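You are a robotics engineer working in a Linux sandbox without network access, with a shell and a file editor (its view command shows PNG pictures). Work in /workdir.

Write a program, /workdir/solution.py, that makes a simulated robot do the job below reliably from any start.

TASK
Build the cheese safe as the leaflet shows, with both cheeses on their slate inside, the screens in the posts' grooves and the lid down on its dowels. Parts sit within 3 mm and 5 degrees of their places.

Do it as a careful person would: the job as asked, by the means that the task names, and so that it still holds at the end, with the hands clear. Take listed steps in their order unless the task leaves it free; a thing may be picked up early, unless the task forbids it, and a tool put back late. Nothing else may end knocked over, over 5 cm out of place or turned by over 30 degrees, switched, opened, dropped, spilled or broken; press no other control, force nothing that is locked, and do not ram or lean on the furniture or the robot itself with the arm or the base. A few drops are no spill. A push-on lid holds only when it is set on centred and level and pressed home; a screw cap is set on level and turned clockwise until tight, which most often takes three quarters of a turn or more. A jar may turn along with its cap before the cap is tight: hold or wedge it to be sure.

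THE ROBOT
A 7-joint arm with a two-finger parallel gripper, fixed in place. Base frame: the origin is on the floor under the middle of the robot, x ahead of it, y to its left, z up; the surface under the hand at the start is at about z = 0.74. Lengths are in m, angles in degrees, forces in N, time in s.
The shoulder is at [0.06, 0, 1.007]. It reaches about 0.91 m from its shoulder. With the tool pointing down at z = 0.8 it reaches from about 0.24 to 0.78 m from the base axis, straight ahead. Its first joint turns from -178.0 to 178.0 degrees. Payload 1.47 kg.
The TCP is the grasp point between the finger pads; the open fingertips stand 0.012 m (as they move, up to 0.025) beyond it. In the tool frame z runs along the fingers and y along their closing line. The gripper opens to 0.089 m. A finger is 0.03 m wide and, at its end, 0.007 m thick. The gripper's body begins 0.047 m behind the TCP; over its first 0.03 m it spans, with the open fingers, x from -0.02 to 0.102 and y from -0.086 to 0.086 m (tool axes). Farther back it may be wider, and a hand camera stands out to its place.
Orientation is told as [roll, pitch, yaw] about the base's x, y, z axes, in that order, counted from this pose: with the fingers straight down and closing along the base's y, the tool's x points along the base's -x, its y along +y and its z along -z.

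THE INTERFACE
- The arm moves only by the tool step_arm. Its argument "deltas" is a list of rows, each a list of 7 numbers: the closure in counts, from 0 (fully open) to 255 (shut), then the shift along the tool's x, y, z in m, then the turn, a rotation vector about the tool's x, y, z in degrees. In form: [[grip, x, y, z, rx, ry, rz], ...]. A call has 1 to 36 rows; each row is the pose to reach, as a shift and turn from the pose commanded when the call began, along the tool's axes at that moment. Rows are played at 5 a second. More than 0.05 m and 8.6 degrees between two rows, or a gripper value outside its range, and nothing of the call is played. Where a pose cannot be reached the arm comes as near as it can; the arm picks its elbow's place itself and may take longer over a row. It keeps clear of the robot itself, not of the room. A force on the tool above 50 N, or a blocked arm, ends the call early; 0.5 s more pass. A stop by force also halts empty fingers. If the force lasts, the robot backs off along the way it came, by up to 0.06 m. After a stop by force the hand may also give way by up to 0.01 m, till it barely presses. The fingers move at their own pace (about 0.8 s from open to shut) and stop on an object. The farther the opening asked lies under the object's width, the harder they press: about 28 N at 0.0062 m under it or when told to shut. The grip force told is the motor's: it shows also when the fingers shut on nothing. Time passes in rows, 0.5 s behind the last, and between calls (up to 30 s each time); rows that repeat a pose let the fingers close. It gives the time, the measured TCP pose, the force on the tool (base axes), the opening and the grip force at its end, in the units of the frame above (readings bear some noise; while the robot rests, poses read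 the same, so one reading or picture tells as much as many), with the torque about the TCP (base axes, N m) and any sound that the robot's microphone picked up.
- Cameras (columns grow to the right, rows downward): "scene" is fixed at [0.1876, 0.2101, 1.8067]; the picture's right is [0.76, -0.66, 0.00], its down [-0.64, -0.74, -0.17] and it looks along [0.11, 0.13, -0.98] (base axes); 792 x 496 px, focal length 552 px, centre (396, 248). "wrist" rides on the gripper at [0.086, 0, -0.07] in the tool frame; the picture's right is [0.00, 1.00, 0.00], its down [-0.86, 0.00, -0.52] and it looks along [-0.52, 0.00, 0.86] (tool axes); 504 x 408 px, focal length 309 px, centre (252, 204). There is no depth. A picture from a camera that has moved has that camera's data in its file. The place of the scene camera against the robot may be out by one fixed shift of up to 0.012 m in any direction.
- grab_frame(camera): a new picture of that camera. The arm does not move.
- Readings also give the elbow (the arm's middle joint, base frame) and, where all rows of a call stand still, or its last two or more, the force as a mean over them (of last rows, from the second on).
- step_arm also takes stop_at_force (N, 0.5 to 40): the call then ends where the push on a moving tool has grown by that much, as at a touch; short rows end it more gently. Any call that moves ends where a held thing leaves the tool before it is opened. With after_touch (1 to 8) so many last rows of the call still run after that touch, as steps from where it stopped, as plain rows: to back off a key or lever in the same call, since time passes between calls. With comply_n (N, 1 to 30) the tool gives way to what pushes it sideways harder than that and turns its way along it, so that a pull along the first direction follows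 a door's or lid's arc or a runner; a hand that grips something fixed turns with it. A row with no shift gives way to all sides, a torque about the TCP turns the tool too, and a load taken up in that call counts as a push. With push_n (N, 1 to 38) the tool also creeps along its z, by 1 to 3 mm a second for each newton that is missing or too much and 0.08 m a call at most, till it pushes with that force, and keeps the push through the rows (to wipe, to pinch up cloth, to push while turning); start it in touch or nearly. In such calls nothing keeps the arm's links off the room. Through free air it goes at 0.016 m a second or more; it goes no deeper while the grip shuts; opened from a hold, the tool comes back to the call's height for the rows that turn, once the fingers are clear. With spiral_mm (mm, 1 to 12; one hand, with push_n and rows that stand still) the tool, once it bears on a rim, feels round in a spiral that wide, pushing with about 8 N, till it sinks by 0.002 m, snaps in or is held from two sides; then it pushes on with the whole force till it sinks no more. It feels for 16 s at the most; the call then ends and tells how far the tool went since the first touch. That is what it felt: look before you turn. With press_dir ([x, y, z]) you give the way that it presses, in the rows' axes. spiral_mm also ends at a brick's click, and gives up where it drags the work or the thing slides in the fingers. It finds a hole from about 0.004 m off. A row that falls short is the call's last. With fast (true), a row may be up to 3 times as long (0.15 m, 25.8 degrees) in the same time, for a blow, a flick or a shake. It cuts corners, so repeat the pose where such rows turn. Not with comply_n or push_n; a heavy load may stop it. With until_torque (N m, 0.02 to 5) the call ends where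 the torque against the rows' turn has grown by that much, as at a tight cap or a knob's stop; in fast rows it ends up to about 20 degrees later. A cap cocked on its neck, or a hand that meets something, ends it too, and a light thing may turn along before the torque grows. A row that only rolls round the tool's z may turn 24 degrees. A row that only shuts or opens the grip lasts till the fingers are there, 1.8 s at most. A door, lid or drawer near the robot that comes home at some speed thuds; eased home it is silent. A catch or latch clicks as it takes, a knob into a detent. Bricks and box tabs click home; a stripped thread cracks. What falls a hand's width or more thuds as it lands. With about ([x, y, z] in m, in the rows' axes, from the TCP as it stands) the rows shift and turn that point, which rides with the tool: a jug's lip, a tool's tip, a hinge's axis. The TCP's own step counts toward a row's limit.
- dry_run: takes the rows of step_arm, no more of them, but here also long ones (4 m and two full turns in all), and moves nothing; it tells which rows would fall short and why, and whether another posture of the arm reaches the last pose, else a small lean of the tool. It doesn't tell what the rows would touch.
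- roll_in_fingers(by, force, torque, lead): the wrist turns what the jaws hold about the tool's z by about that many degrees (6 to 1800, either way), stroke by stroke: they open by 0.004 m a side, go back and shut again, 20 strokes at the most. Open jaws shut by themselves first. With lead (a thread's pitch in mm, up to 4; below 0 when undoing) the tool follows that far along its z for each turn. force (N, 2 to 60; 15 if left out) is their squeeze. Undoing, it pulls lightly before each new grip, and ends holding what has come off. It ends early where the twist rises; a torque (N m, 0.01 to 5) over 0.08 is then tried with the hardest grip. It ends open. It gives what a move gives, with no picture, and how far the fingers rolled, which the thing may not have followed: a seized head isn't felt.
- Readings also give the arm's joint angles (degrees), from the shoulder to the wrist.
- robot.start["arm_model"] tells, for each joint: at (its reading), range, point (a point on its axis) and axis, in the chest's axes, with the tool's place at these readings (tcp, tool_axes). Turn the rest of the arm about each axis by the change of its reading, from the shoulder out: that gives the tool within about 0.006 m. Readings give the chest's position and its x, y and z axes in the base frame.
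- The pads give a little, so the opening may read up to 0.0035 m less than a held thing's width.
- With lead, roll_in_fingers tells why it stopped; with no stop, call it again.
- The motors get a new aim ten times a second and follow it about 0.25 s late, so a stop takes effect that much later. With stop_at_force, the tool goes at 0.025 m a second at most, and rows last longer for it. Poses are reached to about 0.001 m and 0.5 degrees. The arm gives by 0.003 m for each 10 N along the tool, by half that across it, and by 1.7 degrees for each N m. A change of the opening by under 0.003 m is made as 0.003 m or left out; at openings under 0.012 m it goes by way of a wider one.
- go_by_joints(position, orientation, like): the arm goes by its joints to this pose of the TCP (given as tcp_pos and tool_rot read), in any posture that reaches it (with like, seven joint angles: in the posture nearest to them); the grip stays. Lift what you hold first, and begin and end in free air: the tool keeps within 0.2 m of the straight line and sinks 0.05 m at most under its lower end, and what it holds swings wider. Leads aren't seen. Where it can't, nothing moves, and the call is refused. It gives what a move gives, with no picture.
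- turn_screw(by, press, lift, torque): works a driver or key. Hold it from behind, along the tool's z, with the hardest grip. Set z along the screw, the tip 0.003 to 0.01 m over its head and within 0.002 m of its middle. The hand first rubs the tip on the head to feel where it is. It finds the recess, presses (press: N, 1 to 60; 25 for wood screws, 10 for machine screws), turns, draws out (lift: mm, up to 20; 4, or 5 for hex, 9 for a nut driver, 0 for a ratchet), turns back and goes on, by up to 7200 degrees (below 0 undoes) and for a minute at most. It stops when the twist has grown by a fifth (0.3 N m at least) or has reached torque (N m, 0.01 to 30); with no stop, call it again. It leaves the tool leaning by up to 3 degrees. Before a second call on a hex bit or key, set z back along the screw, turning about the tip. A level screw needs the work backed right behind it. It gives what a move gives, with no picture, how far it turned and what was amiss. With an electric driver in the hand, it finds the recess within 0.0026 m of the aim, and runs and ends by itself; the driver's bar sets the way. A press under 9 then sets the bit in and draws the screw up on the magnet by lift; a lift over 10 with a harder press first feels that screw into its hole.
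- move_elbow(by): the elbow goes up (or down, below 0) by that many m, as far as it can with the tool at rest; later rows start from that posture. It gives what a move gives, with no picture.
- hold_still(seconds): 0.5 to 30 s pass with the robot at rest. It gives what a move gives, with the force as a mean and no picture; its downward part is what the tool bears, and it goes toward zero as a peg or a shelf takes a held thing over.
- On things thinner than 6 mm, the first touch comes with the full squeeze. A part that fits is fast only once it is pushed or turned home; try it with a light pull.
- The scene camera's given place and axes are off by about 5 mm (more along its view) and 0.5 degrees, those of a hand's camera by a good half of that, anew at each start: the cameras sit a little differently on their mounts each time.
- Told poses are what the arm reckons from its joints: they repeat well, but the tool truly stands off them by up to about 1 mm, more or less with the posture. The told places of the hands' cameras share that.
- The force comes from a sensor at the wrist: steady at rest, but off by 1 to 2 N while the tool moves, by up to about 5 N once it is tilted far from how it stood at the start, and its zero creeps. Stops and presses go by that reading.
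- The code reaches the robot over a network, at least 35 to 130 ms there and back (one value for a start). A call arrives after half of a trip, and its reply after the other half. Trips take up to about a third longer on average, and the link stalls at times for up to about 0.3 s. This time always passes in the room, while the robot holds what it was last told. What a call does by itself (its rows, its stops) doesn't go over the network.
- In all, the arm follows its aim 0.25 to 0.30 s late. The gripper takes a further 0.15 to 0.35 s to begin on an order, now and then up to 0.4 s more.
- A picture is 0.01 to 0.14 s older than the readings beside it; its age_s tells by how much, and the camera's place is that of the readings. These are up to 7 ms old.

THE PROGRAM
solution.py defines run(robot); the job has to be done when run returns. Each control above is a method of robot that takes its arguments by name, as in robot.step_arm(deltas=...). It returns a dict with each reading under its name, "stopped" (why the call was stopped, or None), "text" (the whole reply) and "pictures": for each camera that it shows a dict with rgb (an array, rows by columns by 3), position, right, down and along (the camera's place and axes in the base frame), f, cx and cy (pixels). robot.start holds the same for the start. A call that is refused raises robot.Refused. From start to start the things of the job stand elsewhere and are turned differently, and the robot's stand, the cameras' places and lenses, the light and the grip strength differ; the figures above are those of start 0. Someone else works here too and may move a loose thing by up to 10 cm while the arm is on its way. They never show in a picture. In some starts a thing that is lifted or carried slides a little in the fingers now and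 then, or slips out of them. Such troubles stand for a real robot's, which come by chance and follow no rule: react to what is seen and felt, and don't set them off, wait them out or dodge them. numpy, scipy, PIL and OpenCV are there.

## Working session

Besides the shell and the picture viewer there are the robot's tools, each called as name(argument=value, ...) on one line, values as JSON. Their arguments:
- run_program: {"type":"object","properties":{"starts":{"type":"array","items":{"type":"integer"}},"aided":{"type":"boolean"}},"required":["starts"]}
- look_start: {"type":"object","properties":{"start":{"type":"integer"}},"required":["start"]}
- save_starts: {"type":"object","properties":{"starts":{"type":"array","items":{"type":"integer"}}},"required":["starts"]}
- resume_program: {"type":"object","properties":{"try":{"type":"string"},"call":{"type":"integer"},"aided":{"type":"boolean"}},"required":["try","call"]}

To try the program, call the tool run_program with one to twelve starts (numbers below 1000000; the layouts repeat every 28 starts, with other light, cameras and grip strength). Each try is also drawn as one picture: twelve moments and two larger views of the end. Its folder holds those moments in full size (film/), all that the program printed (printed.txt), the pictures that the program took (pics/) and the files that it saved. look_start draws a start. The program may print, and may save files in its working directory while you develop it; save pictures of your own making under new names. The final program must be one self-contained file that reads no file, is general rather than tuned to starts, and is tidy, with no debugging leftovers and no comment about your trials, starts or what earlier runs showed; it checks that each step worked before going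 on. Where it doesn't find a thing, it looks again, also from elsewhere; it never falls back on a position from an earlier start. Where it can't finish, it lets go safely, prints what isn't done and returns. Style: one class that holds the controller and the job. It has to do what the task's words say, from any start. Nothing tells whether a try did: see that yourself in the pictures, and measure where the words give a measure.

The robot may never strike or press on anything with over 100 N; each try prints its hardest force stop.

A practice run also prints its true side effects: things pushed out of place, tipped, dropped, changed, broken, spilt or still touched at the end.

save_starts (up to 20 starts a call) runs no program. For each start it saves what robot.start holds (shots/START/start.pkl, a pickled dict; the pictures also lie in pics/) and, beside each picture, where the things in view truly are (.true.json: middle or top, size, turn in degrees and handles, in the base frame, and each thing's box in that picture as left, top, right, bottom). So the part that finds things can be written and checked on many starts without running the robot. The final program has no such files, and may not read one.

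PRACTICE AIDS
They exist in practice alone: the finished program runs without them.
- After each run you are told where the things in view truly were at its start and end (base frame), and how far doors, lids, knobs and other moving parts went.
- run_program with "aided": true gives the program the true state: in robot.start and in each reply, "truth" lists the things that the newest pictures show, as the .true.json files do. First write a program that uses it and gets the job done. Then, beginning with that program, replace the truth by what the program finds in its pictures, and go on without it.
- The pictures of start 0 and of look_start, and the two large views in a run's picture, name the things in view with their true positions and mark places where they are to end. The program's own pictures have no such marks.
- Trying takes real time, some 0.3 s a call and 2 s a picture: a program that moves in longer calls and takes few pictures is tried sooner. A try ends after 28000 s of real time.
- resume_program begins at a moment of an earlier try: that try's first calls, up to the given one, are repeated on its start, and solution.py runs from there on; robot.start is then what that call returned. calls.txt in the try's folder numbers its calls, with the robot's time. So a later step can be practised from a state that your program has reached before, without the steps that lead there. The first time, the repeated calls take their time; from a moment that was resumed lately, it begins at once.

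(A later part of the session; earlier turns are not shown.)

```bash
cd /workdir && cat src/a_head.py src/b_shapes.py
```

```text
"""Builds the cheese safe: posts, slate, cheeses, screens and lid, in the leaflet's order.

Every part is found by laying a shape model over the wrist camera's pictures: first by its
colours, then by its edges. Poses are 4x4 matrices in the robot's base frame.
"""
from functools import cache
from itertools import islice
from types import SimpleNamespace

import cv2
import numpy as np
from numpy.linalg import inv, norm
from scipy.ndimage import gaussian_filter1d, maximum_filter1d
from scipy.spatial import ConvexHull, KDTree
from scipy.spatial.transform import Rotation

TABLE = 0.74
SHOULDER = np.array([0.06, 0.0, 1.007])
FULL_OPENING = 0.0889
DOWN = np.diag([-1.0, 1.0, -1.0, 1.0])
CORNERS = np.array([(1, 1), (-1, 1), (-1, -1), (1, -1)])


# ---------------------------------------------------------------- poses

def pose(x=0.0, y=0.0, z=0.0, yaw=0.0, pitch=0.0, roll=0.0):
    T = np.eye(4)
    T[:3, :3] = Rotation.from_euler("xyz", [roll, pitch, yaw], degrees=True).as_matrix()
    T[:3, 3] = x, y, z
    return T


def motion(steps):
    """Poses from rows of a shift (m) and a rotation vector (degrees)."""
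    steps = np.asarray(steps, float)
    T = np.tile(np.eye(4), steps.shape[:-1] + (1, 1))
    T[..., :3, :3] = Rotation.from_rotvec(steps[..., 3:], degrees=True).as_matrix()
    T[..., :3, 3] = steps[..., :3]
    return T


def step_between(A, B):
    """Shift and rotation vector, in the axes of A, that lead from A to B."""
    D = inv(A) @ B
    return np.r_[D[:3, 3], Rotation.from_matrix(D[:3, :3]).as_rotvec(degrees=True)]


def apply(T, points):
    return points @ np.swapaxes(T[..., :3, :3], -1, -2) + T[..., None, :3, 3]


def raised(T, by):
    return pose(z=by) @ T


def at_height(T, z):
    return raised(T, z - T[2, 3])


def backed_off(tool, by):
    """The tool drawn back as nearly upward as the gap between its fingers runs."""
    way = (0, 0, 1) - tool[2, 1] * tool[:3, 1]
    return pose(*by * way / norm(way)) @ tool


def wrap(angle, period=360):
    return (angle + period / 2) % period - period / 2


def azimuth(T):
    return np.degrees(np.arctan2(T[1, 3], T[0, 3] - SHOULDER[0]))


def radius(T):
    return np.hypot(T[0, 3] - SHOULDER[0], T[1, 3])


def heading(T):
    return np.degrees(np.arctan2(-T[0, 1], T[1, 1]))


def distance(A, B):
    return norm(A[:3, 3] - B[:3, 3])


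def tilt(T):
    return np.degrees(np.arccos(min(1.0, abs(T[2, 2]))))


def twist(T):
    """Angle of the last joint for this pose of the tool."""
    return wrap(azimuth(T) - heading(T) - 180)


def stretch(T):
    """How far upper arm and forearm must span for this pose of the tool."""
    d = T[:3, 3] - 0.247 * T[:3, 2] - SHOULDER
    along = d @ T[:3, 2]
    return np.hypot(along, norm(d - along * T[:3, 2]) - 0.076)


def polar(r, bearing, z, roll=0.0, lean=0.0):
    """Tool pose by distance and bearing from the arm's axis, last joint and outward lean."""
    return pose(SHOULDER[0], yaw=bearing) @ pose(r, 0, z, pitch=-lean) @ pose(yaw=-roll - 180) @ DOWN


def line(A, B, pace):
    """Poses from A (left out) to B, at most pace m and 8 degrees apart."""
    step = step_between(A, B)
    count = int(max(1, np.ceil(norm(step[:3]) / pace), np.ceil(norm(step[3:]) / 8)))
    return list(A @ motion(np.outer(np.arange(1, count + 1) / count, step)))


def to_polar(T):
    """Radius, bearing, height, last joint and lean (a rotation vector) of a pose of the tool."""
    upright = polar(radius(T), azimuth(T), T[2, 3], twist(T))
    return np.r_[radius(T), azimuth(T), T[2, 3], twist(T), step_between(upright, T)[3:]]


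def swing(A, B):
    """Poses from A (left out) to B round the arm's axis, the last joint staying within its range."""
    def tucked_in(c):
        return np.r_[min(c[0], 0.63), c[1:4], c[4:] * 33 / max(33, norm(c[4:]))]
    a, b = to_polar(A), to_polar(B)
    stations = [a, tucked_in(a), tucked_in(b), b]
    poses = []
    for p, q in zip(stations, stations[1:]):
        d = q - p
        length = norm([d[0], d[2], np.radians(d[1]) * max(p[0], q[0])])
        count = int(np.ceil(max(length / 0.04, norm([d[1] - d[3], *d[4:]]) / 7.5)))
        for k in range(1, count + 1):
            c = p + d * k / count
            poses.append(polar(*c[:4]) @ motion(np.r_[0, 0, 0, c[4:]]))
    return poses


# ---------------------------------------------------------------- shapes

YELLOW, WOOD, GREEN, GREY, WHITE, ORANGE, DARK, FLOOR, GROOVE = range(9)
MESH = None


def ring(z, *size, at=(0.0, 0.0), count=24):
    """Points of a level circle (one size) or the corners of a level rectangle (two half sizes)."""
    angles = np.arange(count) * 2 * np.pi / count
    xy = size[0] * np.c_[np.cos(angles), np.sin(angles)] if len(size) == 1 else CORNERS * size
    return np.c_[xy + at, np.full(len(xy), z)]


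def along(a, b, spacing):
    count = int(np.ceil(norm(np.subtract(b, a)) / spacing))
    return a + np.outer((np.arange(count) + 0.5) / count, np.subtract(b, a))


def outline(corners, spacing):
    return np.vstack([along(a, b, spacing) for a, b in zip(corners, np.roll(corners, -1, 0))])


def block(colour, z0, z1, *size, at=(0.0, 0.0)):
    return colour, ring(z0, *size, at=at), ring(z1, *size, at=at)


def shape(solids, probes, holes=(), spacing=0.003, short_spacing=0.003):
    """A part made of convex solids, with the points of its edges and its colour probes.

    A solid is a colour and the rings that span it; a hole is a ring in a wooden top face.
    A probe is a colour, a weight (below 0: that colour must not be seen) and its points.
    """
    hulls = [(colour, ConvexHull(np.vstack(rings))) for colour, *rings in solids]
    planes = [np.unique(hull.equations.round(6), axis=0) for _, hull in hulls]
    rows = []

    def add_edge(a, b, first, second, colour, own):
        points = along(a, b, spacing if norm(b - a) > 0.013 else short_spacing)
        for k, (other, _) in enumerate(hulls):
            if k != own and other == colour:
                points = points[(points @ planes[k][:, :3].T + planes[k][:, 3]).max(1) > 2e-4]
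        rows.extend(np.r_[p, (b - a) / norm(b - a), first, second, colour] for p in points)

    for own, (colour, hull) in enumerate(hulls):
        normals = hull.equations[:, :3]
        for i, neighbours in enumerate(hull.neighbors):
            for j in neighbours:
                if colour is not MESH and i < j and normals[i] @ normals[j] < 0.9999:
                    a, b = hull.points[np.intersect1d(hull.simplices[i], hull.simplices[j])]
                    add_edge(a, b, normals[i], normals[j], colour, own)
    for rim in holes:
        for a, b in zip(rim, np.roll(rim, -1, 0)):
            inward = rim.mean(0) - (a + b) / 2
            for p in along(a, b, spacing / 2):
                rows.append(np.r_[p, (b - a) / norm(b - a), 0, 0, 1, 0.001 * inward / norm(inward) - (0, 0, 1), WOOD])
    rows = np.array(rows)
    return SimpleNamespace(
        points=rows[:, :3], tangents=rows[:, 3:6], faces=rows[:, 6:12].reshape(-1, 2, 3),
        colours=rows[:, 12].astype(int), planes=np.vstack(planes),
        first_planes=np.cumsum([0] + [len(p) for p in planes[:-1]]),
        corners=np.vstack([hull.points for _, hull in hulls]), probes=probes)


def group(members):
    """One shape made of several, each given with its pose in the group."""
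    starts = np.cumsum([0] + [len(m.planes) for m, _ in members])
    return SimpleNamespace(
        points=np.vstack([apply(T, m.points) for m, T in members]),
        tangents=np.vstack([m.tangents @ T[:3, :3].T for m, T in members]),
        faces=np.vstack([m.faces @ T[:3, :3].T for m, T in members]),
        colours=np.concatenate([m.colours for m, _ in members]),
        planes=np.vstack([m.planes @ inv(T) for m, T in members]),
        first_planes=np.concatenate([m.first_planes + n for (m, _), n in zip(members, starts)]),
        corners=np.vstack([apply(T, m.corners) for m, T in members]),
        probes=[(colour, weight * (0.4 if k else 1), apply(T, points))
                for k, (m, T) in enumerate(members) for colour, weight, points in m.probes])


def board_probes(half_x, half_y, z, colour, margin=0.007):
    """The colour just inside a board's outline, and none of it just outside."""
    return [(colour, 1, outline(ring(z, half_x - margin, half_y - margin), 0.02)),
            (colour, -1, outline(ring(z / 2, half_x + 1.5 * margin, half_y + 1.5 * margin), 0.02))]


SOCKETS = CORNERS * (0.085, 0.065)
HOLDER_SOCKETS = [(x, 0.0) for x in (-0.087, -0.029, 0.029, 0.087)]
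RACK_SLOTS = (-0.06, -0.02, 0.02, 0.06)
RACK_WALLS = (-0.0716, -0.04, 0.0, 0.04, 0.0716)
BOARD = 0.02
POST_BODY, POST_TOP, TENON = 0.115, 0.1275, 0.012
SCREEN_HEIGHT, RACK_FLOOR, RACK_TOP = 0.1133, 0.008, 0.028
SLATE_THICKNESS = 0.006


def base_shape():
    return shape(
        [block(WOOD, 0, BOARD, 0.1081, 0.0881)],
        board_probes(0.108, 0.088, BOARD, WOOD) + [(GREEN, -1, outline(ring(BOARD, 0.055, 0.035), 0.02))],
        [ring(BOARD, 0.0071, 0.0071, at=at) for at in SOCKETS], 0.004)


def holder_shape():
    return shape([block(WOOD, 0, BOARD, 0.115, 0.032)], board_probes(0.115, 0.032, BOARD, WOOD),
                 [ring(BOARD, 0.0077, 0.0077, at=at) for at in HOLDER_SOCKETS])


def post_shape():
    """The origin is at the shoulder, where the tenon begins."""
    ribs = [(WOOD, ring(0, 0.0044, 0.0044, at=c * 0.00765), ring(0.1095, 0.0044, 0.0044, at=c * 0.00765),
             ring(POST_BODY, 0.0026, 0.0026, at=c * 0.00775)) for c in CORNERS]
    return shape(
        ribs + [block(WOOD, 0, POST_BODY, 0.006, 0.006),
                (WOOD, ring(POST_BODY, 0.005), ring(0.1237, 0.005), ring(POST_TOP, 0.0028)),
                (WOOD, ring(0, 0.007, 0.007), ring(-0.008, 0.007, 0.007), ring(-TENON, 0.005, 0.005))],
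        [(WOOD, 1, np.vstack([along((*c * 0.007, 0.02), (*c * 0.007, 0.125), 0.021) for c in CORNERS]))],
        spacing=0.004, short_spacing=0.0015)


def screen_shape(half):
    rail, top, middle = 0.016, SCREEN_HEIGHT, half - 0.008
    stiles = [(GREEN, ring(0, 0.0065, 0.0019, at=at), ring(0.004, 0.008, 0.003, at=at),
               ring(top - 0.004, 0.008, 0.003, at=at), ring(top, 0.0065, 0.0019, at=at))
              for at in ((-middle, 0), (middle, 0))]
    frame = np.array([(-middle, 0, 0.03), (-middle, 0, top - 0.006), (middle, 0, top - 0.006), (middle, 0, 0.03)])
    return shape(
        stiles + [block(GREEN, 0, rail, half - 0.0145, 0.003), block(GREEN, top - rail, top, half - 0.0145, 0.003),
                  block(MESH, rail, top - rail, half - rail, 0.0003)],
        [(GREEN, 1, np.vstack([along(a, b, 0.012) for a, b in zip(frame, frame[1:])])),
         (GREEN, -0.5, np.vstack([along((x, 0, 0.06), (x, 0, top), 0.012) for x in (-half - 0.01, half + 0.01)]))],
        spacing=0.005, short_spacing=0.0005)


def rack_shape():
    walls = [block(WOOD, RACK_FLOOR, RACK_TOP, 0.045, 0.0084 if abs(y) > 0.06 else 0.0167, at=(0, y)) for y in RACK_WALLS]
    return shape([block(WOOD, 0, RACK_FLOOR, 0.082, 0.080)] + walls,
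                 [(YELLOW, -1, outline(ring(RACK_FLOOR, 0.076, 0.074), 0.02))])


def slate_shape():
    return shape(
        [block(GREY, 0, SLATE_THICKNESS, 0.0676, 0.0466), block(WOOD, SLATE_THICKNESS, 0.051, 0.007),
         (WOOD, ring(0.0495, 0.007), ring(0.0525, 0.009), ring(0.068, 0.009), ring(0.071, 0.006))],
        board_probes(0.068, 0.047, SLATE_THICKNESS, GREY, 0.006) + [(WOOD, 0.7, along((0, 0, 0.02), (0, 0, 0.07), 0.01))])


def cheese_probes(colour, z, inside, outside):
    return [(colour, 1, np.vstack([inside, inside * (0.4, 0.4, 1)])),
            (colour, -0.7, outside), (YELLOW, 0.3, outside * (1, 1, 0) + (0, 0, z))]


def round_shape():
    return shape([(WHITE, ring(0, 0.0195), ring(0.0026, 0.0222), ring(0.0262, 0.0222), ring(0.031, 0.0182))],
                 cheese_probes(WHITE, 0.015, ring(0.02, 0.017, count=12), ring(0.015, 0.034, count=16)))


def square_shape():
    def section(z, half):
        return np.vstack([ring(z, half, half - 0.003), ring(z, half - 0.003, half)])
    return shape([(ORANGE, section(0, 0.018), section(0.003, 0.0205), section(0.0222, 0.0207), section(0.0252, 0.0187))],
                 cheese_probes(ORANGE, 0.013, outline(ring(0.018, 0.017, 0.017), 0.008),
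                               outline(ring(0.013, 0.029, 0.029), 0.011)))


def lid_shape():
    return shape(
        [block(WOOD, 0, 0.010, 0.1077, 0.0877), (GREEN, ring(0.010, 0.0739, 0.0539), ring(0.018, 0.04, 0.02)),
         (WOOD, ring(0.023, 0.013), ring(0.0255, 0.0149), ring(0.0405, 0.0149), ring(0.0433, 0.0127))],
        board_probes(0.108, 0.088, 0.010, WOOD) + [
            (GREEN, 1.5, outline(ring(0.012, 0.067, 0.047), 0.02)), (WOOD, 1, outline(ring(0.010, 0.081, 0.061), 0.02))],
        [ring(0.010, 0.006, at=at, count=12) for at in SOCKETS], 0.004)


def finger_boxes(opening):
    """Corners of the fingers' links in the tool's frame, from the tips back."""
    gap = opening / 2
    tip = 0.025 - 0.013 * (opening / FULL_OPENING) ** 2
    levels = ((tip, gap, gap + 0.008), (tip - 0.04, gap, gap + 0.016), (tip - 0.052, gap + 0.002, gap + 0.021),
              (tip - 0.065, gap + 0.002, gap + 0.044))
    return [np.array([(x, side * y, z) for x in (-0.015, 0.015) for z, *span in pair for y in span])
            for side in (-1, 1) for pair in zip(levels, levels[1:])]


def finger_points(opening):
    """Points all over the fingers, closer together along them than the thinnest part is thick."""
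    sections = [box[[0, 1, 5, 4]] * (1 - k) + box[[2, 3, 7, 6]] * k for box in finger_boxes(opening)
                for k in np.linspace(0, 1, int(np.ptp(box[:, 2]) / 0.005) + 1)]
    return np.vstack([points for section in sections for points in (section, outline(section, 0.016))])


@cache
def hand_points(opening):
    """Points all over the side of the hand that meets things first, and between its pads, in the tool's frame."""
    gap = [outline(ring(z, 0.015, opening / 2 + 0.001), 0.005) for z in (0.01, -0.01)]
    palm = [outline(ring(-0.047, 0.028 * k, 0.05 * k), 0.008) for k in (0.5, 1)]
    camera = [outline(ring(-0.047, 0.018 * k, 0.02 * k, at=(0.084, 0)), 0.008) for k in (0.5, 1)]
    wrist = [ring(z, 0.06, count=48) for z in (-0.085, -0.11, -0.135, -0.16, -0.19, -0.22)]
    forearm = [ring(z, size, count=48) for z in (-0.25, -0.28, -0.31) for size in (0.06, 0.09, 0.12)]
    return np.vstack([finger_points(opening)] + gap + palm + camera + wrist + forearm)


def clearance(points, model, T, margin=0.0):
    """How near each point comes to the part at T, widened by the margin (below 0: inside it)."""
    depths = apply(inv(T), points) @ model.planes[:, :3].T + model.planes[:, 3]
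    return np.maximum.reduceat(depths - margin * norm(model.planes[:, :2], axis=1), model.first_planes, 1).min(1)


def displacement(model, A, B):
    """The farthest that any corner of the part moves between two poses."""
    return norm(apply(A, model.corners) - apply(B, model.corners), axis=1).max()
```

```bash
cd /workdir && cat src/c_vision.py src/d_parts.py
```

```text
# ---------------------------------------------------------------- pictures

# Shades of each colour: its weight, its mean log(R/G), log(G/B) and log(G) against the table's
# own colour, and the lower triangle of the matrix that scales a difference to standard deviations.
PALETTE = np.array([
    (YELLOW, 0.95, 0.00, -0.01, 0.01, 52, -3.9, 13.5, 6.8, 2.0, 5.7),
    (YELLOW, 0.05, 0.07, -0.10, -0.63, 22, 0.0, 7.0, 1.5, 1.5, 4.0),
    (WOOD, 0.88, 0.06, -0.49, -0.09, 47, -10.9, 17.5, 6.5, 3.8, 5.0),
    (WOOD, 0.12, 0.15, -0.35, -0.95, 21, -6.1, 7.1, 1.2, 0.6, 2.3),
    (GREEN, 0.90, -0.30, -0.67, -0.16, 28, -2.6, 20.0, 0.7, 4.4, 4.6),
    (GREEN, 0.10, -0.24, -0.59, -0.77, 19, -7.3, 12.6, 0.4, -1.2, 2.7),
    (GREY, 1.00, -0.16, -0.86, -0.78, 35, -1.1, 25.0, 1.5, 1.6, 3.8),
    (WHITE, 1.00, -0.11, -0.74, 0.22, 46, -1.7, 23.0, 4.7, 4.7, 5.0),
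    (ORANGE, 0.85, 0.30, -0.22, -0.29, 28, -15.6, 15.1, 6.4, 2.6, 4.0),
    (ORANGE, 0.05, 0.35, -0.26, -1.09, 18, -5.8, 10.3, 0.6, 0.2, 3.2),
    (ORANGE, 0.10, 0.12, -0.38, 0.28, 28, -15.6, 15.1, 6.4, 2.6, 6.0),
    (DARK, 1.00, 0.00, -0.70, -1.80, 6.7, 0.0, 4.0, 0.0, 0.0, 3.3),
    (FLOOR, 1.00, 0.15, -0.61, -0.87, 18, -5.8, 10.7, 1.6, -0.4, 3.6)], np.float32)


def colour_features(rgb):
    log = np.log(cv2.GaussianBlur(rgb.astype(np.float32), (0, 0), 0.8) + 6)
    return np.dstack([log[..., 0] - log[..., 1], log[..., 1] - log[..., 2], log[..., 1]])


def colour_shares(rgb):
    """For each pixel, how likely it is to show each colour of the palette, and a narrow dark groove."""
    features = colour_features(rgb)
    table = (features[..., 1] > 0.66) & (features[..., 0] < 0.25) & (features[..., 2] > 4.2)
    features -= np.median(features[table], 0) if table.mean() > 0.02 else np.float32((0.15, 0.84, 5.08))
    likelihood = np.zeros(rgb.shape[:2] + (FLOOR + 1,), np.float32)
    for shade in PALETTE:
        scale = np.zeros((3, 3), np.float32)
        scale[np.tril_indices(3)] = shade[5:]
        cost = (((features - shade[2:5]) @ scale) ** 2).sum(-1)
        likelihood[..., int(shade[0])] += shade[1] * np.linalg.det(scale) * (1 + cost / 8) ** -5.5
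    darker = cv2.morphologyEx(features[..., 2], cv2.MORPH_BLACKHAT, cv2.getStructuringElement(cv2.MORPH_ELLIPSE, (13, 13)))
    return np.dstack([likelihood / (likelihood.sum(-1, keepdims=True) + 0.5), np.clip(2.5 * darker - 0.15, 0, 1)])


def project(view, points):
    local = (points - view.camera[:3, 3]) @ view.camera[:3, :3]
    return local[..., :2] / np.maximum(local[..., 2:], 0.005) * view.focal + view.centre


def make_view(picture, tool, opening, correction):
    """A picture with its camera's pose, its colours and the pixels that the fingers leave free."""
    camera = pose(*picture["position"])
    axes = np.c_[picture["right"], picture["down"], picture["along"]]
    camera[:3, :3] = Rotation.from_matrix(axes).as_matrix()
    view = SimpleNamespace(
        told=camera, camera=camera @ correction, tool=tool, focal=picture["f"],
        centre=np.array([picture["cx"], picture["cy"]]) - 0.5,
        tones=np.sqrt(picture["rgb"].astype(np.float32)), shares=colour_shares(picture["rgb"]))
    view.free = np.pad(np.ones(np.subtract(view.tones.shape[:2], 4), np.uint8), 2)
    for corners in finger_boxes(opening):
        pixels = project(view, apply(tool, corners))
        cv2.fillConvexPoly(view.free, cv2.convexHull(pixels.round().astype(np.int32)), 0)
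    return view


def pixel_index(view, pixels):
    rows, columns = view.free.shape
    return (np.clip(pixels[..., 1] + 0.5, 0, rows - 1).astype(int),
            np.clip(pixels[..., 0] + 0.5, 0, columns - 1).astype(int))


def colour_score(model, poses, views):
    """How well the colours in the views agree with the part at each of the poses (1 at best)."""
    total = 0
    for colour, weight, points in model.probes:
        world, agree, seen = apply(poses, points), 0, 0
        for view in views:
            index = pixel_index(view, project(view, world))
            share, free = view.shares[..., colour][index], view.free[index]
            agree, seen = agree + free * (share if weight > 0 else 1 - share), seen + free
        total += abs(weight) * np.log(0.05 + ((agree + 0.04) / (seen + 0.1)).mean(-1))
    return np.exp(total / sum(abs(weight) for _, weight, _ in model.probes))


def evolve(score, candidates, spread, rng, climbers=128):
    """The best row found by letting the best candidates climb, ever fewer and in ever finer steps."""
    values = score(candidates)
    while climbers:
        parents = candidates[np.argsort(-values)[:climbers]]
        jitter = rng.normal(size=(climbers, 8 + 400 // climbers, len(spread))) * spread
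        jitter[:, 0] = 0
        tried = parents[:, None] + jitter
        results = score(tried.reshape(-1, len(spread))).reshape(climbers, -1)
        candidates, values = tried[np.arange(climbers), results.argmax(1)], results.max(1)
        climbers, spread = climbers // 2, spread * 0.75
    return candidates[0]


def search(model, T, views, span, rng, count, possible):
    """Yields possible poses within the span around T whose colours fit, the best first."""
    def placed(steps):
        return T @ motion(steps * (1, 1, 1, 1, 1, 0)) @ motion(steps * (0, 0, 0, 0, 0, 1))

    def score(steps):
        values = []
        for poses in np.array_split(placed(steps), len(steps) // 4000 + 1):
            agreement = colour_score(model, poses, views)
            agreement[agreement > 0.3] *= possible(poses[agreement > 0.3])
            values.append(agreement)
        return np.concatenate(values) * (abs(steps[:, :5]) <= span[:5]).all(1)
    span = np.asarray(span, float)
    spread = np.minimum(span / 2, [0.009] * 3 + [8] * 3)
    candidates = rng.uniform(-1, 1, (count, 6)) * span
    for _ in range(3):
        best = evolve(score, candidates, spread, rng)
        nearby = best + rng.uniform(-1, 1, (3000, 6)) * np.minimum(span, [0.03] * 3 + [180] * 3)
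        best = evolve(score, np.vstack([best, nearby]), spread, rng, 32)
        if score(best[None]) < 0.55:
            return
        yield placed(best)
        candidates = candidates[norm(candidates[:, :3] - best[:3], axis=1) > 0.04]


def hidden(points, eye, model, T):
    """Which of the points the part at T hides from the eye."""
    back = inv(T)
    near = apply(back, points) @ model.planes[:, :3].T + model.planes[:, 3] + 2e-4
    far = apply(back, eye[None]) @ model.planes[:, :3].T + model.planes[:, 3] + 2e-4
    crossing = near / (near - far + 1e-12)
    enter = np.maximum.reduceat(np.where(near > far, crossing, 0), model.first_planes, 1)
    leave = np.minimum.reduceat(np.where(near > far, 1, crossing), model.first_planes, 1)
    return (leave > np.maximum(enter, 0)).any(1)


REACH_PX = np.arange(-20, 20.1, 0.5)


def edge_evidence(model, T, view, others):
    """The part's visible edge points, and how much the picture looks like that edge at each offset."""
    eye = view.camera[:3, 3]
    points = apply(T, model.points)
    faces = model.faces @ T[:3, :3].T
    facing = (faces * (eye - points)[:, None]).sum(-1)
    rim = facing[:, 0] * facing[:, 1] < 0
    crease = (facing.min(1) > 0) & ((faces[:, 0] * faces[:, 1]).sum(1) < 0.8)
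    pixels = project(view, points)
    keep = np.flatnonzero((rim | crease) & (view.free[pixel_index(view, pixels)] > 0))
    for other, where in [(model, T), *others]:
        keep = keep[~hidden(points[keep], eye, other, where)]
    tangents = model.tangents[keep] @ T[:3, :3].T
    across = np.cross(tangents, points[keep] - eye)
    usable = norm(across, axis=1) > 0.15 * norm(points[keep] - eye, axis=1)
    keep, across = keep[usable], across[usable]
    if len(keep) < 8:
        return None
    across *= np.where((across * faces[keep].sum(1)).sum(1) < 0, -1, 1)[:, None]
    normals = (across @ view.camera[:3, :3])[:, :2]
    normals /= norm(normals, axis=1, keepdims=True)
    lines = (pixels[keep, None] + normals[:, None] * REACH_PX[:, None]).astype(np.float32)
    sideways = (normals[:, None, ::-1] * (1, -1)).astype(np.float32)
    tones = sum(cv2.remap(view.tones, lines + k * sideways, None, cv2.INTER_LINEAR) for k in (-1, 0, 1)) / 3
    contrast = gaussian_filter1d(norm(np.roll(tones, -2, 1) - np.roll(tones, 2, 1), axis=2), 1.0, axis=1)
    index = pixel_index(view, lines)
    own = view.shares[index + (model.colours[keep, None],)]
    inner, outer = np.roll(own, 4, 1), np.roll(own, -4, 1)
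    fitting = (0.3 + 0.7 * inner) * np.where(rim[keep, None], 1 - 0.4 * outer, 0.2 + 0.4 * outer)
    peaks = (contrast == maximum_filter1d(contrast, 5, axis=1)) & (contrast > 0.25) & (view.free[index] > 0)
    peaks[:, :5] = peaks[:, -5:] = False
    before, after = np.roll(contrast, 1, 1), np.roll(contrast, -1, 1)
    offsets = REACH_PX + 0.25 * (after - before) / np.maximum(2 * contrast - before - after, 1e-6)
    return SimpleNamespace(view=view, points=model.points[keep], pixels=pixels[keep], normals=normals, rim=rim[keep],
                           strength=peaks * fitting * contrast / (contrast + 0.8), offsets=offsets,
                           slack=np.maximum(1.2, 0.0005 * view.focal / norm(points[keep] - eye, axis=1)))


def sensitivity(edges, T, frame):
    """Pixels that each edge point moves along its normal per m and degree of a step in the frame."""
    view, points = edges.view, apply(T, edges.points)
    local = apply(inv(view.camera), points)
    slope = np.c_[edges.normals, -(edges.normals * local[:, :2]).sum(1) / local[:, 2]] * view.focal / local[:, 2:]
    slope = slope @ view.camera[:3, :3].T @ frame[:3, :3]
    return np.c_[slope, np.radians(np.cross(apply(inv(frame), points), slope))]


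def nearest_edges(edges, T, window):
    """Offset from each edge point at T to the best picture edge within the window, and its weight."""
    moved = ((project(edges.view, apply(T, edges.points)) - edges.pixels) * edges.normals).sum(1)
    gaps = edges.offsets - moved[:, None]
    weights = edges.strength / (1 + (gaps / window) ** 2) ** 2
    pick = np.arange(len(gaps)), weights.argmax(1)
    return gaps[pick], weights[pick]


def solve(rows, gaps, weights, spread, so_far):
    """Weighted least-squares step, with the whole step held to the given spread."""
    rows = rows * spread
    prior = np.divide(so_far, spread, out=np.zeros(len(spread)), where=spread > 0)
    return spread * np.linalg.solve(rows.T @ (rows * weights[:, None]) + np.eye(len(spread)),
                                    rows.T @ (weights * gaps) - prior)


def fit(model, start, views, spread, rng, others=(), frame=None):
    """Lays the part's edges on the pictures' edges. Gives the pose and the share of edges found.

    The spread tells how far the pose may be off along and about the frame's axes.
    """
    frame = start if frame is None else frame
    spread, step = np.asarray(spread, float), np.zeros(6)
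    T = start
    for scale in (1.0, 0.4, 0.0):
        found = [e for e in (edge_evidence(model, T, view, others) for view in views) if e]
        if not found:
            return start, 0.0
        rows = np.vstack([sensitivity(e, T, frame) for e in found])
        if scale:
            blurred = gaussian_filter1d(np.vstack([e.strength for e in found]), 1.5 + 1.5 * scale, axis=1)

            def score(steps):
                index = np.clip(2 * (steps @ rows.T - REACH_PX[0]) + 0.5, 0, len(REACH_PX) - 1).astype(int)
                strain = (((step + steps) / np.maximum(spread, 1e-9)) ** 2).sum(1)
                return blurred[np.arange(len(rows)), index].mean(1) / (1 + 0.02 * strain)
            step = step + evolve(score, rng.normal(size=(1500, 6)) * spread * scale, spread * scale / 3, rng, 8)
        for window in (2.0, 1.5, 1.0, 1.0, 1.0):
            T = frame @ motion(step) @ inv(frame) @ start
            gaps, weights = np.hstack([nearest_edges(e, T, window) for e in found])
            step = step + solve(rows, gaps, weights, spread, step)
        T = frame @ motion(step) @ inv(frame) @ start
    rim, slack = np.concatenate([e.rim for e in found]), np.concatenate([e.slack for e in found])
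    return T, float(((abs(gaps) < slack) & (weights > 0.08 / slack))[rim].sum() / (rim.sum() + 5))


def camera_correction(model, T, views, rng, others=()):
    """The error in the wrist camera's told place, from views of one part lying on the table."""
    found = []
    for view in views:
        own, share = fit(model, T, [view], (0.005, 0.005, 0.003, 0.3, 0.3, 1), rng, others)
        edges = edge_evidence(model, own, view, others)
        if share > 0.6 and edges.rim.sum() > 180:
            gaps, edges.weights = nearest_edges(edges, own, 1.0)
            edges.targets = edges.pixels + edges.normals * gaps[:, None]
            found.append(edges)
    spread = np.array([0.01, 0.01, 0, 0, 0, 2] + [0.004] * 3 + [0.4] * 3)
    step = np.zeros(12)
    for _ in range(6 if found else 0):
        now = T @ motion(step[:6])
        for e in found:
            e.view.camera = e.view.told @ motion(step[6:])
        rows = np.vstack([np.c_[sensitivity(e, now, now), -sensitivity(e, now, e.view.camera)] for e in found])
        gaps = np.concatenate([((e.targets - project(e.view, apply(now, e.points))) * e.normals).sum(1) for e in found])
        step += solve(rows, gaps, np.concatenate([e.weights for e in found]), spread, step)
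    return motion(step[6:]), T @ motion(step[:6]), len(found)


def label_score(T, views):
    """How blue the middle of the front face looks, for the base at T."""
    points = apply(T, np.vstack([along((-0.03, -0.088, z), (0.03, -0.088, z), 0.003) for z in (0.007, 0.013)]))
    scores = [-9.0]
    for view in views:
        towards = view.camera[:3, 3] - points.mean(0)
        index = pixel_index(view, project(view, points))
        if -T[:3, 1] @ towards > 0.12 * norm(towards) and view.free[index].all():
            scores.append(np.mean(view.tones[index] @ (-1, 0, 1)))
    return max(scores)


# ---------------------------------------------------------------- the kit

REACH, FOLDED = 0.643, 0.2
SLIDE = 0.035
AWKWARD, BLOCKED = 12, 30
ON_TABLE = (0.003, 0.003, 0.0008, 0, 0, 2)


def thing(name, model, carrier=None, place=None, play=ON_TABLE):
    """Something on the table.

    carrier, place: what it stands in, and where in that it starts.
    play: how far its pose may differ from the expected one, along and about level axes.
    """
    return SimpleNamespace(name=name, model=model, carrier=carrier, place=place, play=play,
                           pose=None, home=None, seats=[], rests=[])


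def part_from(item, **handling):
    """A thing that is built in.

    grasps: poses of the tool in the part's frame, each with a cost.
    widths, opening: its sizes between the pads, and the opening to come with.
    soft: whether it has to be held lightly.
    wobble: how far it may shift in the fingers, along and about the tool's axes.
    draw: the straight pull that frees it from where it stands.
    seats: its equally good places in the base's frame.
    approach, entry: heights over its seat for the first and the last look.
    push: the force that seats it; slack: how far over its seat it may then seem to stop.
    snug: whether it goes into or onto something.
    rests: the ways in which it may lie after a fall.
    """
    vars(item).update(handling, seat=None, lost=False, failed=[])
    return item


def rest(model, height, slope, attitude=np.eye(4), probes=None):
    """The shape in an attitude to what it rests on, which may be up to so high and so steep."""
    lying = group([(model, attitude)])
    lying.probes = probes or lying.probes
    return SimpleNamespace(model=lying, attitude=attitude, height=height, slope=slope)


def grasps_from_above(height, turn, leans, lift=0.0):
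    return [(pose(z=height + lift * abs(lean) / 20, yaw=yaw, pitch=lean) @ DOWN, abs(lean) / 10)
            for yaw in range(0, 360, turn) for lean in sorted({*leans, *(-a for a in leans)})]


def grasps_lying(attitude, places, gap, leans):
    """Grasps on a part that lies with its top toward +x, the fingertips this gap over what it lies on."""
    heights = gap + 0.024 * np.cos(np.radians(leans)) + 0.015 * np.sin(np.radians(leans))
    return [(inv(attitude) @ pose(x, 0, z, pitch=lean) @ pose(yaw=yaw) @ DOWN, cost + k / 2)
            for k, x in enumerate(places) for lean, z in zip(leans, heights) for yaw, cost in ((180, 2), (0, 3))]


def grasps_by_edge(half_x, half_y, thickness, depth=0.004):
    """Pinches on the edges of a plate, for when it has fallen over."""
    return [(pose(z=thickness / 2, yaw=yaw) @ pose(x, out - depth, roll=-90) @ pose(pitch=lean) @ pose(yaw=flip) @ DOWN, 5 + 20 * abs(x))
            for yaw, (out, aside) in zip(range(0, 360, 90), [(half_y, half_x), (half_x, half_y)] * 2)
            for x in sorted({k * max(0.0, aside - 0.028) for k in (-1, 0, 1)}) for lean in (0, -25, 25) for flip in (0, 180)]


def makeshifts():
    """Ways to take a grasp leaned, less deep or askew: the change of the grasp, the skew and the added cost.

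    The skew leads from the grasp to the tool's pose; the part turns by as much when the fingers shut.
    """
    def about_tips(back, **turn):
        return pose(z=0.014 + 0.7 * back, **turn) @ pose(z=-0.014 - 0.7 * back)
    return [(about_tips(0, pitch=lean) @ pose(z=-back), about_tips(back, roll=skew), 2 + abs(lean) / 20 + 200 * back + (skew / 14) ** 2)
            for lean in (0, -20, 20) for back in (0, 0.006, 0.012) for skew in range(-40, 41, 8)]


def plate_rests(model, height):
    """A plate may lie the right way up, or stand on an edge and lean either way."""
    leans = [pose(**{axis: angle}) for angle in (128, 70) for axis in ("roll", "pitch")]
    return [rest(model, height, 40)] + [rest(model, 0.03, 30, raised(T, -apply(T, model.corners)[:, 2].min())) for T in leans]


def turned(x, y, z, turn, first=0):
    return [pose(x, y, z, yaw) for yaw in range(first, first + 360, turn)]


def either_way_up(seats):
    """A screen's top and bottom are alike."""
    return seats + [seat @ pose(z=SCREEN_HEIGHT, roll=180) for seat in seats]


def make_posts(holder):
    model, lying = post_shape(), pose(-POST_BODY / 2, 0, 0.012, pitch=90)
    groove, *ribs = (along((-0.052, y, 0.023), (0.052, y, 0.023), 0.01) for y in (0, -0.008, 0.008))
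    probes = [(GROOVE, 1.5, groove), (GROOVE, -1, np.vstack(ribs)), (WOOD, 1.5, np.vstack(ribs))]
    grooves = np.vstack([along((x, y, 0.02), (x, y, 0.11), 0.015) for x, y, _ in ring(0, 0.009, count=4)])
    rests = [rest(model, 0.03, 15, lying, probes), rest(model, 0.034, 30, probes=model.probes + [(GROOVE, 0.5, grooves)])]
    return [part_from(
        thing("post", model, holder, pose(*at, BOARD), (0.0015, 0.0015, 0.0003, 0.5, 0.5, 1)),
        grasps=grasps_from_above(0.091, 90, (0, 8, 16)) + grasps_lying(lying, (0.025, 0.04, 0, -0.025), 0.003, (0, 30, 45)),
        widths=(0.024,), opening=0.042, soft=False, wobble=(0.0015, 0.0007, 0.001, 0.3, 1, 0.7), draw=0.018,
        approach=0.02 + SLIDE, entry=0.017, push=8, slack=0.0023, snug=True, rests=rests) for at in HOLDER_SOCKETS]


def make_slate():
    model = slate_shape()
    return part_from(
        thing("slate", model), grasps=grasps_from_above(0.067, 90, (0, 15)) + grasps_by_edge(0.068, 0.047, SLATE_THICKNESS),
        widths=(0.018, SLATE_THICKNESS), opening=0.045, soft=False, wobble=(0.002, 0.001, 0.001, 0.7, 1.5, 3), draw=0.02,
        seats=turned(0, 0, BOARD, 180), approach=POST_TOP + 0.02, entry=0.012, push=4, slack=0.0025, snug=False,
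        rests=plate_rests(model, 0.07))


def make_cheese(name, model, colour, width, x, turn):
    height = model.corners[:, 2].max()
    lying = pose(-height / 2, 0, width / 2, pitch=90)
    grasps = (grasps_from_above(0.026, turn, (0, 12, 24), 0.003) + grasps_lying(lying, (0,), 0.01, (0,))
              + grasps_by_edge(0.016, 0.016, height))
    probes = cheese_probes(colour, 0.02, outline(ring(0.028, 0.009, 0.016), 0.008), outline(ring(0.02, 0.028, 0.034), 0.012))
    return part_from(
        thing(name, model), grasps=grasps,
        widths=(width, height), opening=0.058, soft=True, wobble=(0.002, 0.001, 0.001, 1, 1.5, 1), draw=0.02,
        seats=turned(x, 0, BOARD + SLATE_THICKNESS, turn), approach=0.085, entry=0.012, push=3, slack=0.0025, snug=False,
        rests=[rest(model, 0.06, 25), rest(model, 0.04, 20, lying, probes)])


def make_screen(name, half, rack, slot):
    model, flat = screen_shape(half), pose(0, -SCREEN_HEIGHT / 2, 0.003, roll=-90)
    by_edge = [(inv(flat) @ grasp, cost) for grasp, cost in grasps_by_edge(half, SCREEN_HEIGHT / 2, 0.006, -0.002)]
    return part_from(
        thing(name, model, rack, pose(0, slot, RACK_FLOOR), (0.003, 0.001, 0.0003, 0.7, 0.1, 0.5)),
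        grasps=grasps_from_above(SCREEN_HEIGHT - 0.011, 180, (0, 12)) + by_edge,
        widths=(0.006,), opening=0.022, soft=False, wobble=(0.001, 0.0006, 0.0004, 0.3, 0.5, 0.5), draw=0.026,
        approach=POST_TOP + 0.025, entry=POST_TOP + 0.005, push=10, slack=0.008, snug=True,
        rests=[rest(model, 0.04, 35), rest(model, 0.15, 75, flat, board_probes(half, SCREEN_HEIGHT / 2, 0.003, GREEN, 0.008))])


def make_lid():
    model = lid_shape()
    return part_from(
        thing("lid", model), grasps=grasps_from_above(0.045, 30, (0, 8, 16, 24, 32), 0.003) + grasps_by_edge(0.108, 0.088, 0.01),
        widths=(0.03, 0.01), opening=0.06, soft=False, wobble=(0.002, 0.001, 0.001, 0.7, 1.5, 2), draw=0.02,
        seats=turned(0, 0, BOARD + POST_BODY, 180), approach=0.02 + SLIDE, entry=0.017, push=12, slack=0.0023, snug=True,
        rests=plate_rests(model, 0.16))
```

```bash
cd /workdir && sed -n 1,330p src/e_job.py
```

```text
class CheeseSafeBuilder:
    """Drives the arm and does the job. A step that goes wrong raises RuntimeError and is tried again."""

    def __init__(self, robot):
        self.robot = robot
        self.rng = np.random.default_rng(0)
        self.correction, self.calibrated = np.eye(4), False
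        self.closure = 0
        self.held = self.in_hand = None
        self.note(robot.start)
        self.aim = self.tool

        self.base = thing("base", base_shape(), play=(0.0015, 0.0015, 0, 0, 0, 0.7))
        self.holder = thing("post holder", holder_shape())
        self.rack = thing("screen rack", rack_shape())
        self.posts = make_posts(self.holder)
        self.slate = make_slate()
        self.cheeses = [make_cheese("round cheese", round_shape(), WHITE, 0.044, -0.038, 30),
                        make_cheese("square cheese", square_shape(), ORANGE, 0.042, 0.038, 90)]
        kinds = [("short screen", 0.058)] * 2 + [("long screen", 0.078)] * 2
        self.screens = [make_screen(*kind, self.rack, slot) for kind, slot in zip(kinds, RACK_SLOTS)]
        self.lid = make_lid()
        self.parts = [*self.posts, self.slate, *self.cheeses, *self.screens, self.lid]
        self.things = [self.base, self.holder, self.rack, *self.parts]

    # ------------------------------------------------------------ arm

    def note(self, reply):
        self.reading = reply
        roll, pitch, yaw = reply["tool_rot"]
        self.tool = pose(*reply["tcp_pos"], yaw, pitch, roll) @ DOWN
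        if self.held:
            self.held.pose = self.tool @ self.in_hand

    def play(self, poses, **options):
        """Sends the tool through the poses; tells whether it got to the last one."""
        for first in range(0, len(poses), 20):
            batch = poses[first:first + 20]
            rows = [[self.closure, *map(float, step_between(self.aim, T))] for T in batch]
            self.note(self.robot.step_arm(deltas=rows, **options))
            if self.reading["stopped"] or "out of reach" in self.reading["text"]:
                self.aim = self.tool
                return False
            miss = step_between(batch[-1], self.tool)
            self.aim = batch[-1] @ motion(0.3 * miss) if norm(miss[:3]) < 0.002 else batch[-1]
        return True

    def reachable(self, T):
        """The pose, leaned outward about the held part's foot as far as the arm's reach demands."""
        pivot = pose(*(T @ self.in_hand if self.held else T)[:3, 3], azimuth(T))
        for lean in np.arange(0, 45, 0.25):
            leaned = pivot @ pose(pitch=-lean) @ inv(pivot) @ T
            if stretch(leaned) < REACH:
                break
        return leaned

    def within_reach(self, poses):
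        eased = [self.aim]
        for T in poses:
            eased += line(eased[-1], self.reachable(T), 0.048)
        return eased[1:]

    def follow(self, poses):
        """A move through free air, ending at rest."""
        if not self.play(self.within_reach(poses + poses[-1:])):
            raise RuntimeError(f"the arm was stopped ({self.reading['stopped'] or 'out of reach'})")

    def move(self, T, pace=0.03):
        self.follow(line(self.aim, T, pace))

    def feel(self, T, force):
        """A slow move that ends at a touch; tells whether it got all the way."""
        return self.play(self.within_reach(line(self.aim, T, 0.01)), stop_at_force=force)

    def safe_height(self, T):
        """The height at which the tool, turned as in T, and its load pass over everything."""
        top = max([apply(t.pose, t.model.corners)[:, 2].max() for t in self.others(self.held)] + [TABLE + 0.15])
        points = hand_points(0)
        if self.held:
            points = np.vstack([points, apply(self.in_hand, self.held.model.corners)])
        return top + (SLIDE if self.held else 0.025) - (points @ T[2, :3]).min()

    def keep_elbow_up(self):
        if abs(self.reading["joint angles"][2]) > 20:
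            self.note(self.robot.move_elbow(by=0.3))

    def travel(self, goal):
        """Up, round and down to the goal, or straight there if it is close by."""
        step = step_between(self.aim, goal)
        if norm((goal - self.aim)[:2, 3]) < 0.012 and norm(step[3:]) < 10:
            return self.move(goal)
        self.keep_elbow_up()
        height = max(self.safe_height(self.aim), self.safe_height(goal))
        up, over = (at_height(T, max(height, T[2, 3])) for T in (self.aim, goal))
        self.follow(line(self.aim, up, 0.025) + swing(up, over) + line(over, goal, 0.03))

    def wound_up(self):
        """Whether the arm has drifted so far from its plain posture that a joint may come to its limit."""
        angles = self.reading["joint angles"]
        return abs(angles[2]) > 35 or abs(angles[4]) > 45

    def unwind(self, T):
        """Goes up, and then by the joints to a pose high over the table, ending in the plain posture."""
        self.play(self.within_reach(line(self.aim, at_height(self.aim, 1.08), 0.03)))
        if self.tool[2, 3] < self.safe_height(self.tool):
            raise RuntimeError("the hand can't be raised")
        angles = Rotation.from_matrix((T @ DOWN)[:3, :3]).as_euler("xyz", degrees=True)
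        self.note(self.robot.go_by_joints(position=T[:3, 3].tolist(), orientation=angles.tolist(),
                                          like=[float(azimuth(T)), 10, 0, 90, 0, 80, float(twist(T))]))
        self.aim = self.tool

    def go_over(self, r, bearing):
        """Takes the camera high over a place on the table, looking straight down."""
        goal = polar(np.clip(r - 0.04, 0.36, 0.6), bearing, 1.11, lean=28)
        if self.wound_up():
            self.unwind(goal)
        else:
            self.travel(goal)

    def set_opening(self, opening):
        """The fingers go to this opening during the next move."""
        self.closure = int(np.clip(round(255 * (1 - opening / FULL_OPENING)), 0, 255))

    def grip(self, opening):
        self.set_opening(opening)
        self.play([self.aim])

    def holding(self):
        """Whether the part is still between the fingers."""
        opening, force = self.reading["opening"], self.reading["gripper_force"]
        if self.held and not (force > 1 and min(self.held.widths) - 0.004 < opening < max(self.held.widths) + 0.012):
            self.held = None
        return self.held is not None

    # ------------------------------------------------------------ eyes

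    def look(self):
        picture = self.robot.grab_frame(camera="wrist")["pictures"]["wrist"]
        return make_view(picture, self.tool, self.reading["opening"], self.correction)

    def members(self, carrier):
        return [t for t in self.things if t.carrier is carrier]

    def others(self, *left_out):
        return [t for t in self.things if t.pose is not None and not any(t is u for u in left_out)]

    def room(self, points, part):
        """How near the points come to each thing but this part."""
        return np.array([clearance(points, t.model, t.pose).min() if norm(t.pose[:3, 3] - points[0]) < 0.45 else 1
                         for t in self.others(part)])

    def shape_of(self, item, whole):
        """The shape to look for, and the things in it: holder and rack always go with what they hold."""
        members = self.members(item) if whole or item is not self.base else []
        places = [m.place if item.pose is None else inv(item.pose) @ m.pose for m in members]
        return group([(item.model, np.eye(4)), *zip((m.model for m in members), places)]), [item, *members]

    def settle(self, item, T):
        """Takes T as the item's pose; what stands in it goes along."""
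        for member in self.members(item):
            member.pose = T @ (member.place if item.pose is None else inv(item.pose) @ member.pose)
        item.pose = T

    def match(self, item, starts, views, spread, axes=None, whole=False):
        """The best edge fit of the item from any of the starting poses, and the share of edges found."""
        model, own = self.shape_of(item, whole)
        others = [(t.model, t.pose) for t in self.others(*own) if distance(t.pose, starts[0]) < 0.3]
        if axes is None:
            axes = pose(*starts[0][:3, 3], heading(starts[0]))
        return max((fit(model, T, views, spread, self.rng, others, axes) for T in starts), key=lambda f: f[1])

    def confirm(self, item, views, play=None):
        """Whether the item is seen about where it was; its pose is brought up to date, at the same height."""
        T, share = self.match(item, [item.pose], views, play or item.play)
        if share < 0.5 or (item is not self.base and share + colour_score(item.model, T[None], views)[0] < 1.05):
            return False
        ray = sum((T - view.camera)[:3, 3] for view in views)
        self.settle(item, pose(*ray * (item.pose - T)[2, 3] / ray[2]) @ T)
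        return True

    def sightings(self, item, views, near):
        """Yields fits of the item: at its known places, flat on the table, and in any way it may have fallen."""
        rests = [rest(self.shape_of(item, whole=True)[0], 0, 0)]
        if item.home is not None:
            rests += item.rests
            for T in (item.home, self.base.pose @ item.seats[0]):
                yield self.match(item, [T], views, item.play)
        centre, span, count = ((0.3, 0.3), 0.6, 80000) if near is None else (near[:2, 3], 0.14, 40000)
        for way in rests:
            def possible(poses):
                cores = apply(poses @ way.attitude, np.array([(0, 0, 0.005)]))[:, 0]
                room = [clearance(cores, t.model, t.pose, 0.008) > 0 for t in self.others(item, *self.members(item))]
                return np.all([norm(cores[:, :2] - SHOULDER[:2], axis=1) < 0.9, *room], 0)
            free = way.height > 0
            spans = (span, span, way.height / 2 + 0.005 * free, way.slope, way.slope, 180)
            spread = (0.005, 0.005, 0.004 * free, 4 * free, 4 * free, 4)
            for guess in search(way.model, pose(*centre, TABLE + way.height / 2), views, spans, self.rng, count, possible):
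                level = pose(*guess[:3, 3], heading(guess))
                starts = [T @ pose(yaw=yaw) @ way.attitude for T in [level, guess][:1 + free] for yaw in (0, 25, -25, 90, 180)]
                T, share = self.match(item, starts, views, spread, level, whole=True)
                if free:
                    T, share = self.match(item, [T, T @ pose(z=0.007, roll=180)], views, spread, level)
                if not free or self.may_lie(item, T):
                    colour = colour_score(way.model, (T @ inv(way.attitude))[None], views)[0]
                    yield T, share - 0.08 * free - max(0.0, 0.75 - colour)

    def may_lie(self, part, T):
        """Whether the part at T would rest on something without sinking into it, and isn't another part."""
        points = apply(T, part.model.points)
        shared = max((clearance(points, t.model, t.pose) < 0.001).mean() for t in self.others(part))
        return shared < 0.55 and -0.006 < min(points[:, 2].min() - TABLE, *self.room(points, part)) < 0.006

    def discover(self, item, views, near=None):
        """Looks for an item all over the views, or within a hand's length of a pose."""
        T, share = None, 0.53 if self.calibrated else 0.35
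        for sighting in self.sightings(item, views, near):
            if sighting[1] > share + 0.03:
                T, share = sighting
            if share > 0.8:
                break
        if T is None:
            return False
        if item.pose is not None and item is self.base and abs(wrap(heading(T) - heading(item.pose))) > 90:
            T = T @ pose(yaw=180)
        item.carrier = None
        self.settle(item, T)
        return True

    def overhead(self, r, bearing):
        self.go_over(r, bearing)
        return self.look()

    def look_round(self, T):
        """Views of a place from above and from both sides."""
        if not self.held:
            self.set_opening(FULL_OPENING)
        views = [self.overhead(radius(T), azimuth(T))]
        height = max(0.98, self.safe_height(DOWN))
        for roll in (-100, 100):
            self.travel(polar(np.clip(radius(T), 0.34, 0.63), azimuth(T), height, roll) @ pose(0.07))
            views.append(self.look())
        return views

    def sweep(self, r=0.55, bearings=(92, 62, 32, 2, -28)):
        return [self.overhead(r, bearing) for bearing in bearings]

    def find(self, item):
        """Looks for an item round its last place, then over the whole table from two distances."""
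        def seen_closely():
            return item.pose is not None and self.discover(item, self.look_round(item.pose), item.pose)
        sweeps = ((0.48, (-25, -5, 15, 35, 55, 75, 95)), (0.64, (105, 85, 65, 45, 25, 5, -15)))
        if not (seen_closely() or any(self.discover(item, self.sweep(*sweep)) and seen_closely() for sweep in sweeps)):
            raise LookupError(f"the {item.name} is nowhere to be seen")

    def survey(self):
        """Finds the base, corrects the camera's place on it, and then finds the rest."""
        self.set_opening(FULL_OPENING)
        self.unwind(polar(0.51, 92, 1.11, lean=28))
        views = self.sweep()
        if not self.discover(self.base, views):
            self.find(self.base)
        views += self.calibrate(views)
        for item in (self.lid, self.rack, self.slate, self.holder, *self.cheeses):
            if not self.discover(item, views[:5]):
                self.find(item)

    def calibrate(self, earlier):
        """Views the base from three sides, for the camera's true place and for the side with the label."""
        views = []
        for yaws, out, height in (((90, 70, 110), 0.07, 0.97), ((0, 180), 0.04, 0.93), ((-90, -70, -110), 0.07, 0.97)):
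            choices = [at_height(self.base.pose, height) @ pose(yaw=yaw) @ pose(out, yaw=180) @ DOWN for yaw in yaws]
            self.travel(min(choices, key=lambda T: max(abs(twist(T)), 160)))
            views.append(self.look())
        self.correction, self.base.pose, used = camera_correction(self.base.model, self.base.pose, earlier + views, self.rng)
        if used < 3:
            raise LookupError("the base isn't seen clearly")
        self.calibrated = True
        for view in earlier + views:
            view.camera = view.told @ self.correction
        self.base.pose = max((self.base.pose @ pose(yaw=yaw) for yaw in (0, 180)),
                             key=lambda T: label_score(T, earlier + views))
        return views

    def sight(self, part, view):
        """Whether the view agrees with a part that isn't held being about where it was."""
        points, eye = apply(part.pose, part.model.points), view.camera[:3, 3]
        if not part.carrier and np.any([hidden(points, eye, t.model, t.pose) for t in self.others(part)], 0).mean() > 0.5:
            return True
        if part.carrier and not self.confirm(part.carrier, [view]) and part.carrier is not self.base:
            return self.discover(part.carrier, [view], part.carrier.pose) and self.confirm(part, [view])
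        return self.confirm(part, [view])

    def sight_held(self):
        """Measures how the part sits in the fingers, and where the base is."""
        if not self.holding():
            raise RuntimeError("it slipped out")
        part, view = self.held, self.look()
        T, share = self.match(part, [part.pose], [view], part.wobble, view.tool)
        slides = [raised(part.pose, -s) for s in np.arange(0.004, SLIDE + 0.005, 0.005)]
        slid, slid_share = self.match(part, slides, [view], np.add(part.wobble, (0, 0, 0.002, 0, 0, 0)), view.tool)
        if slid_share > share + 0.06:
            T, share = slid, slid_share
        if share < 0.6:
            swung = [view.tool @ pose(z=0.012, pitch=a) @ pose(z=-0.012) @ self.in_hand for a in range(-32, 33, 4)]
            T, share = max((T, share), self.match(part, swung, [view], np.multiply(part.wobble, 2), view.tool), key=lambda f: f[1])
        if share > 0.5:
            part.pose, self.in_hand = T, inv(view.tool) @ T
        self.sight_base(part, view)
        return share > 0.5

    def sight_base(self, part, view):
        """Posts and screens are lined up with the base as seen in the same view; other parts hide it."""
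        if part.snug and part is not self.lid:
            self.confirm(self.base, [view])

    def refind_base(self, views):
        if not (self.confirm(self.base, views, (0.005, 0.005, 0, 0, 0, 2)) or self.discover(self.base, views, self.base.pose)):
            self.find(self.base)

    # ------------------------------------------------------------ handling

    def effort(self, tool, part, rise):
        """How awkward a pose of the tool is: for the arm's reach, for its wrist, and for lack of room."""
        lean = np.degrees(np.arccos(np.clip(-tool[2, 2], -1, 1)))
        cost = 500 * max(0.0, stretch(raised(tool, rise)) - REACH, FOLDED - stretch(tool))
        cost += (twist(tool) / 180) ** 2 + max(0.0, abs(twist(tool)) - 160 + lean / 3) + (lean / 45) ** 4
        points = apply(tool, hand_points(part.opening))
        room = self.room(points, part)
        cost += 4 * (np.maximum(0, 1 - room / 0.008) ** 2).sum() + BLOCKED * (room.min() < 0)
```

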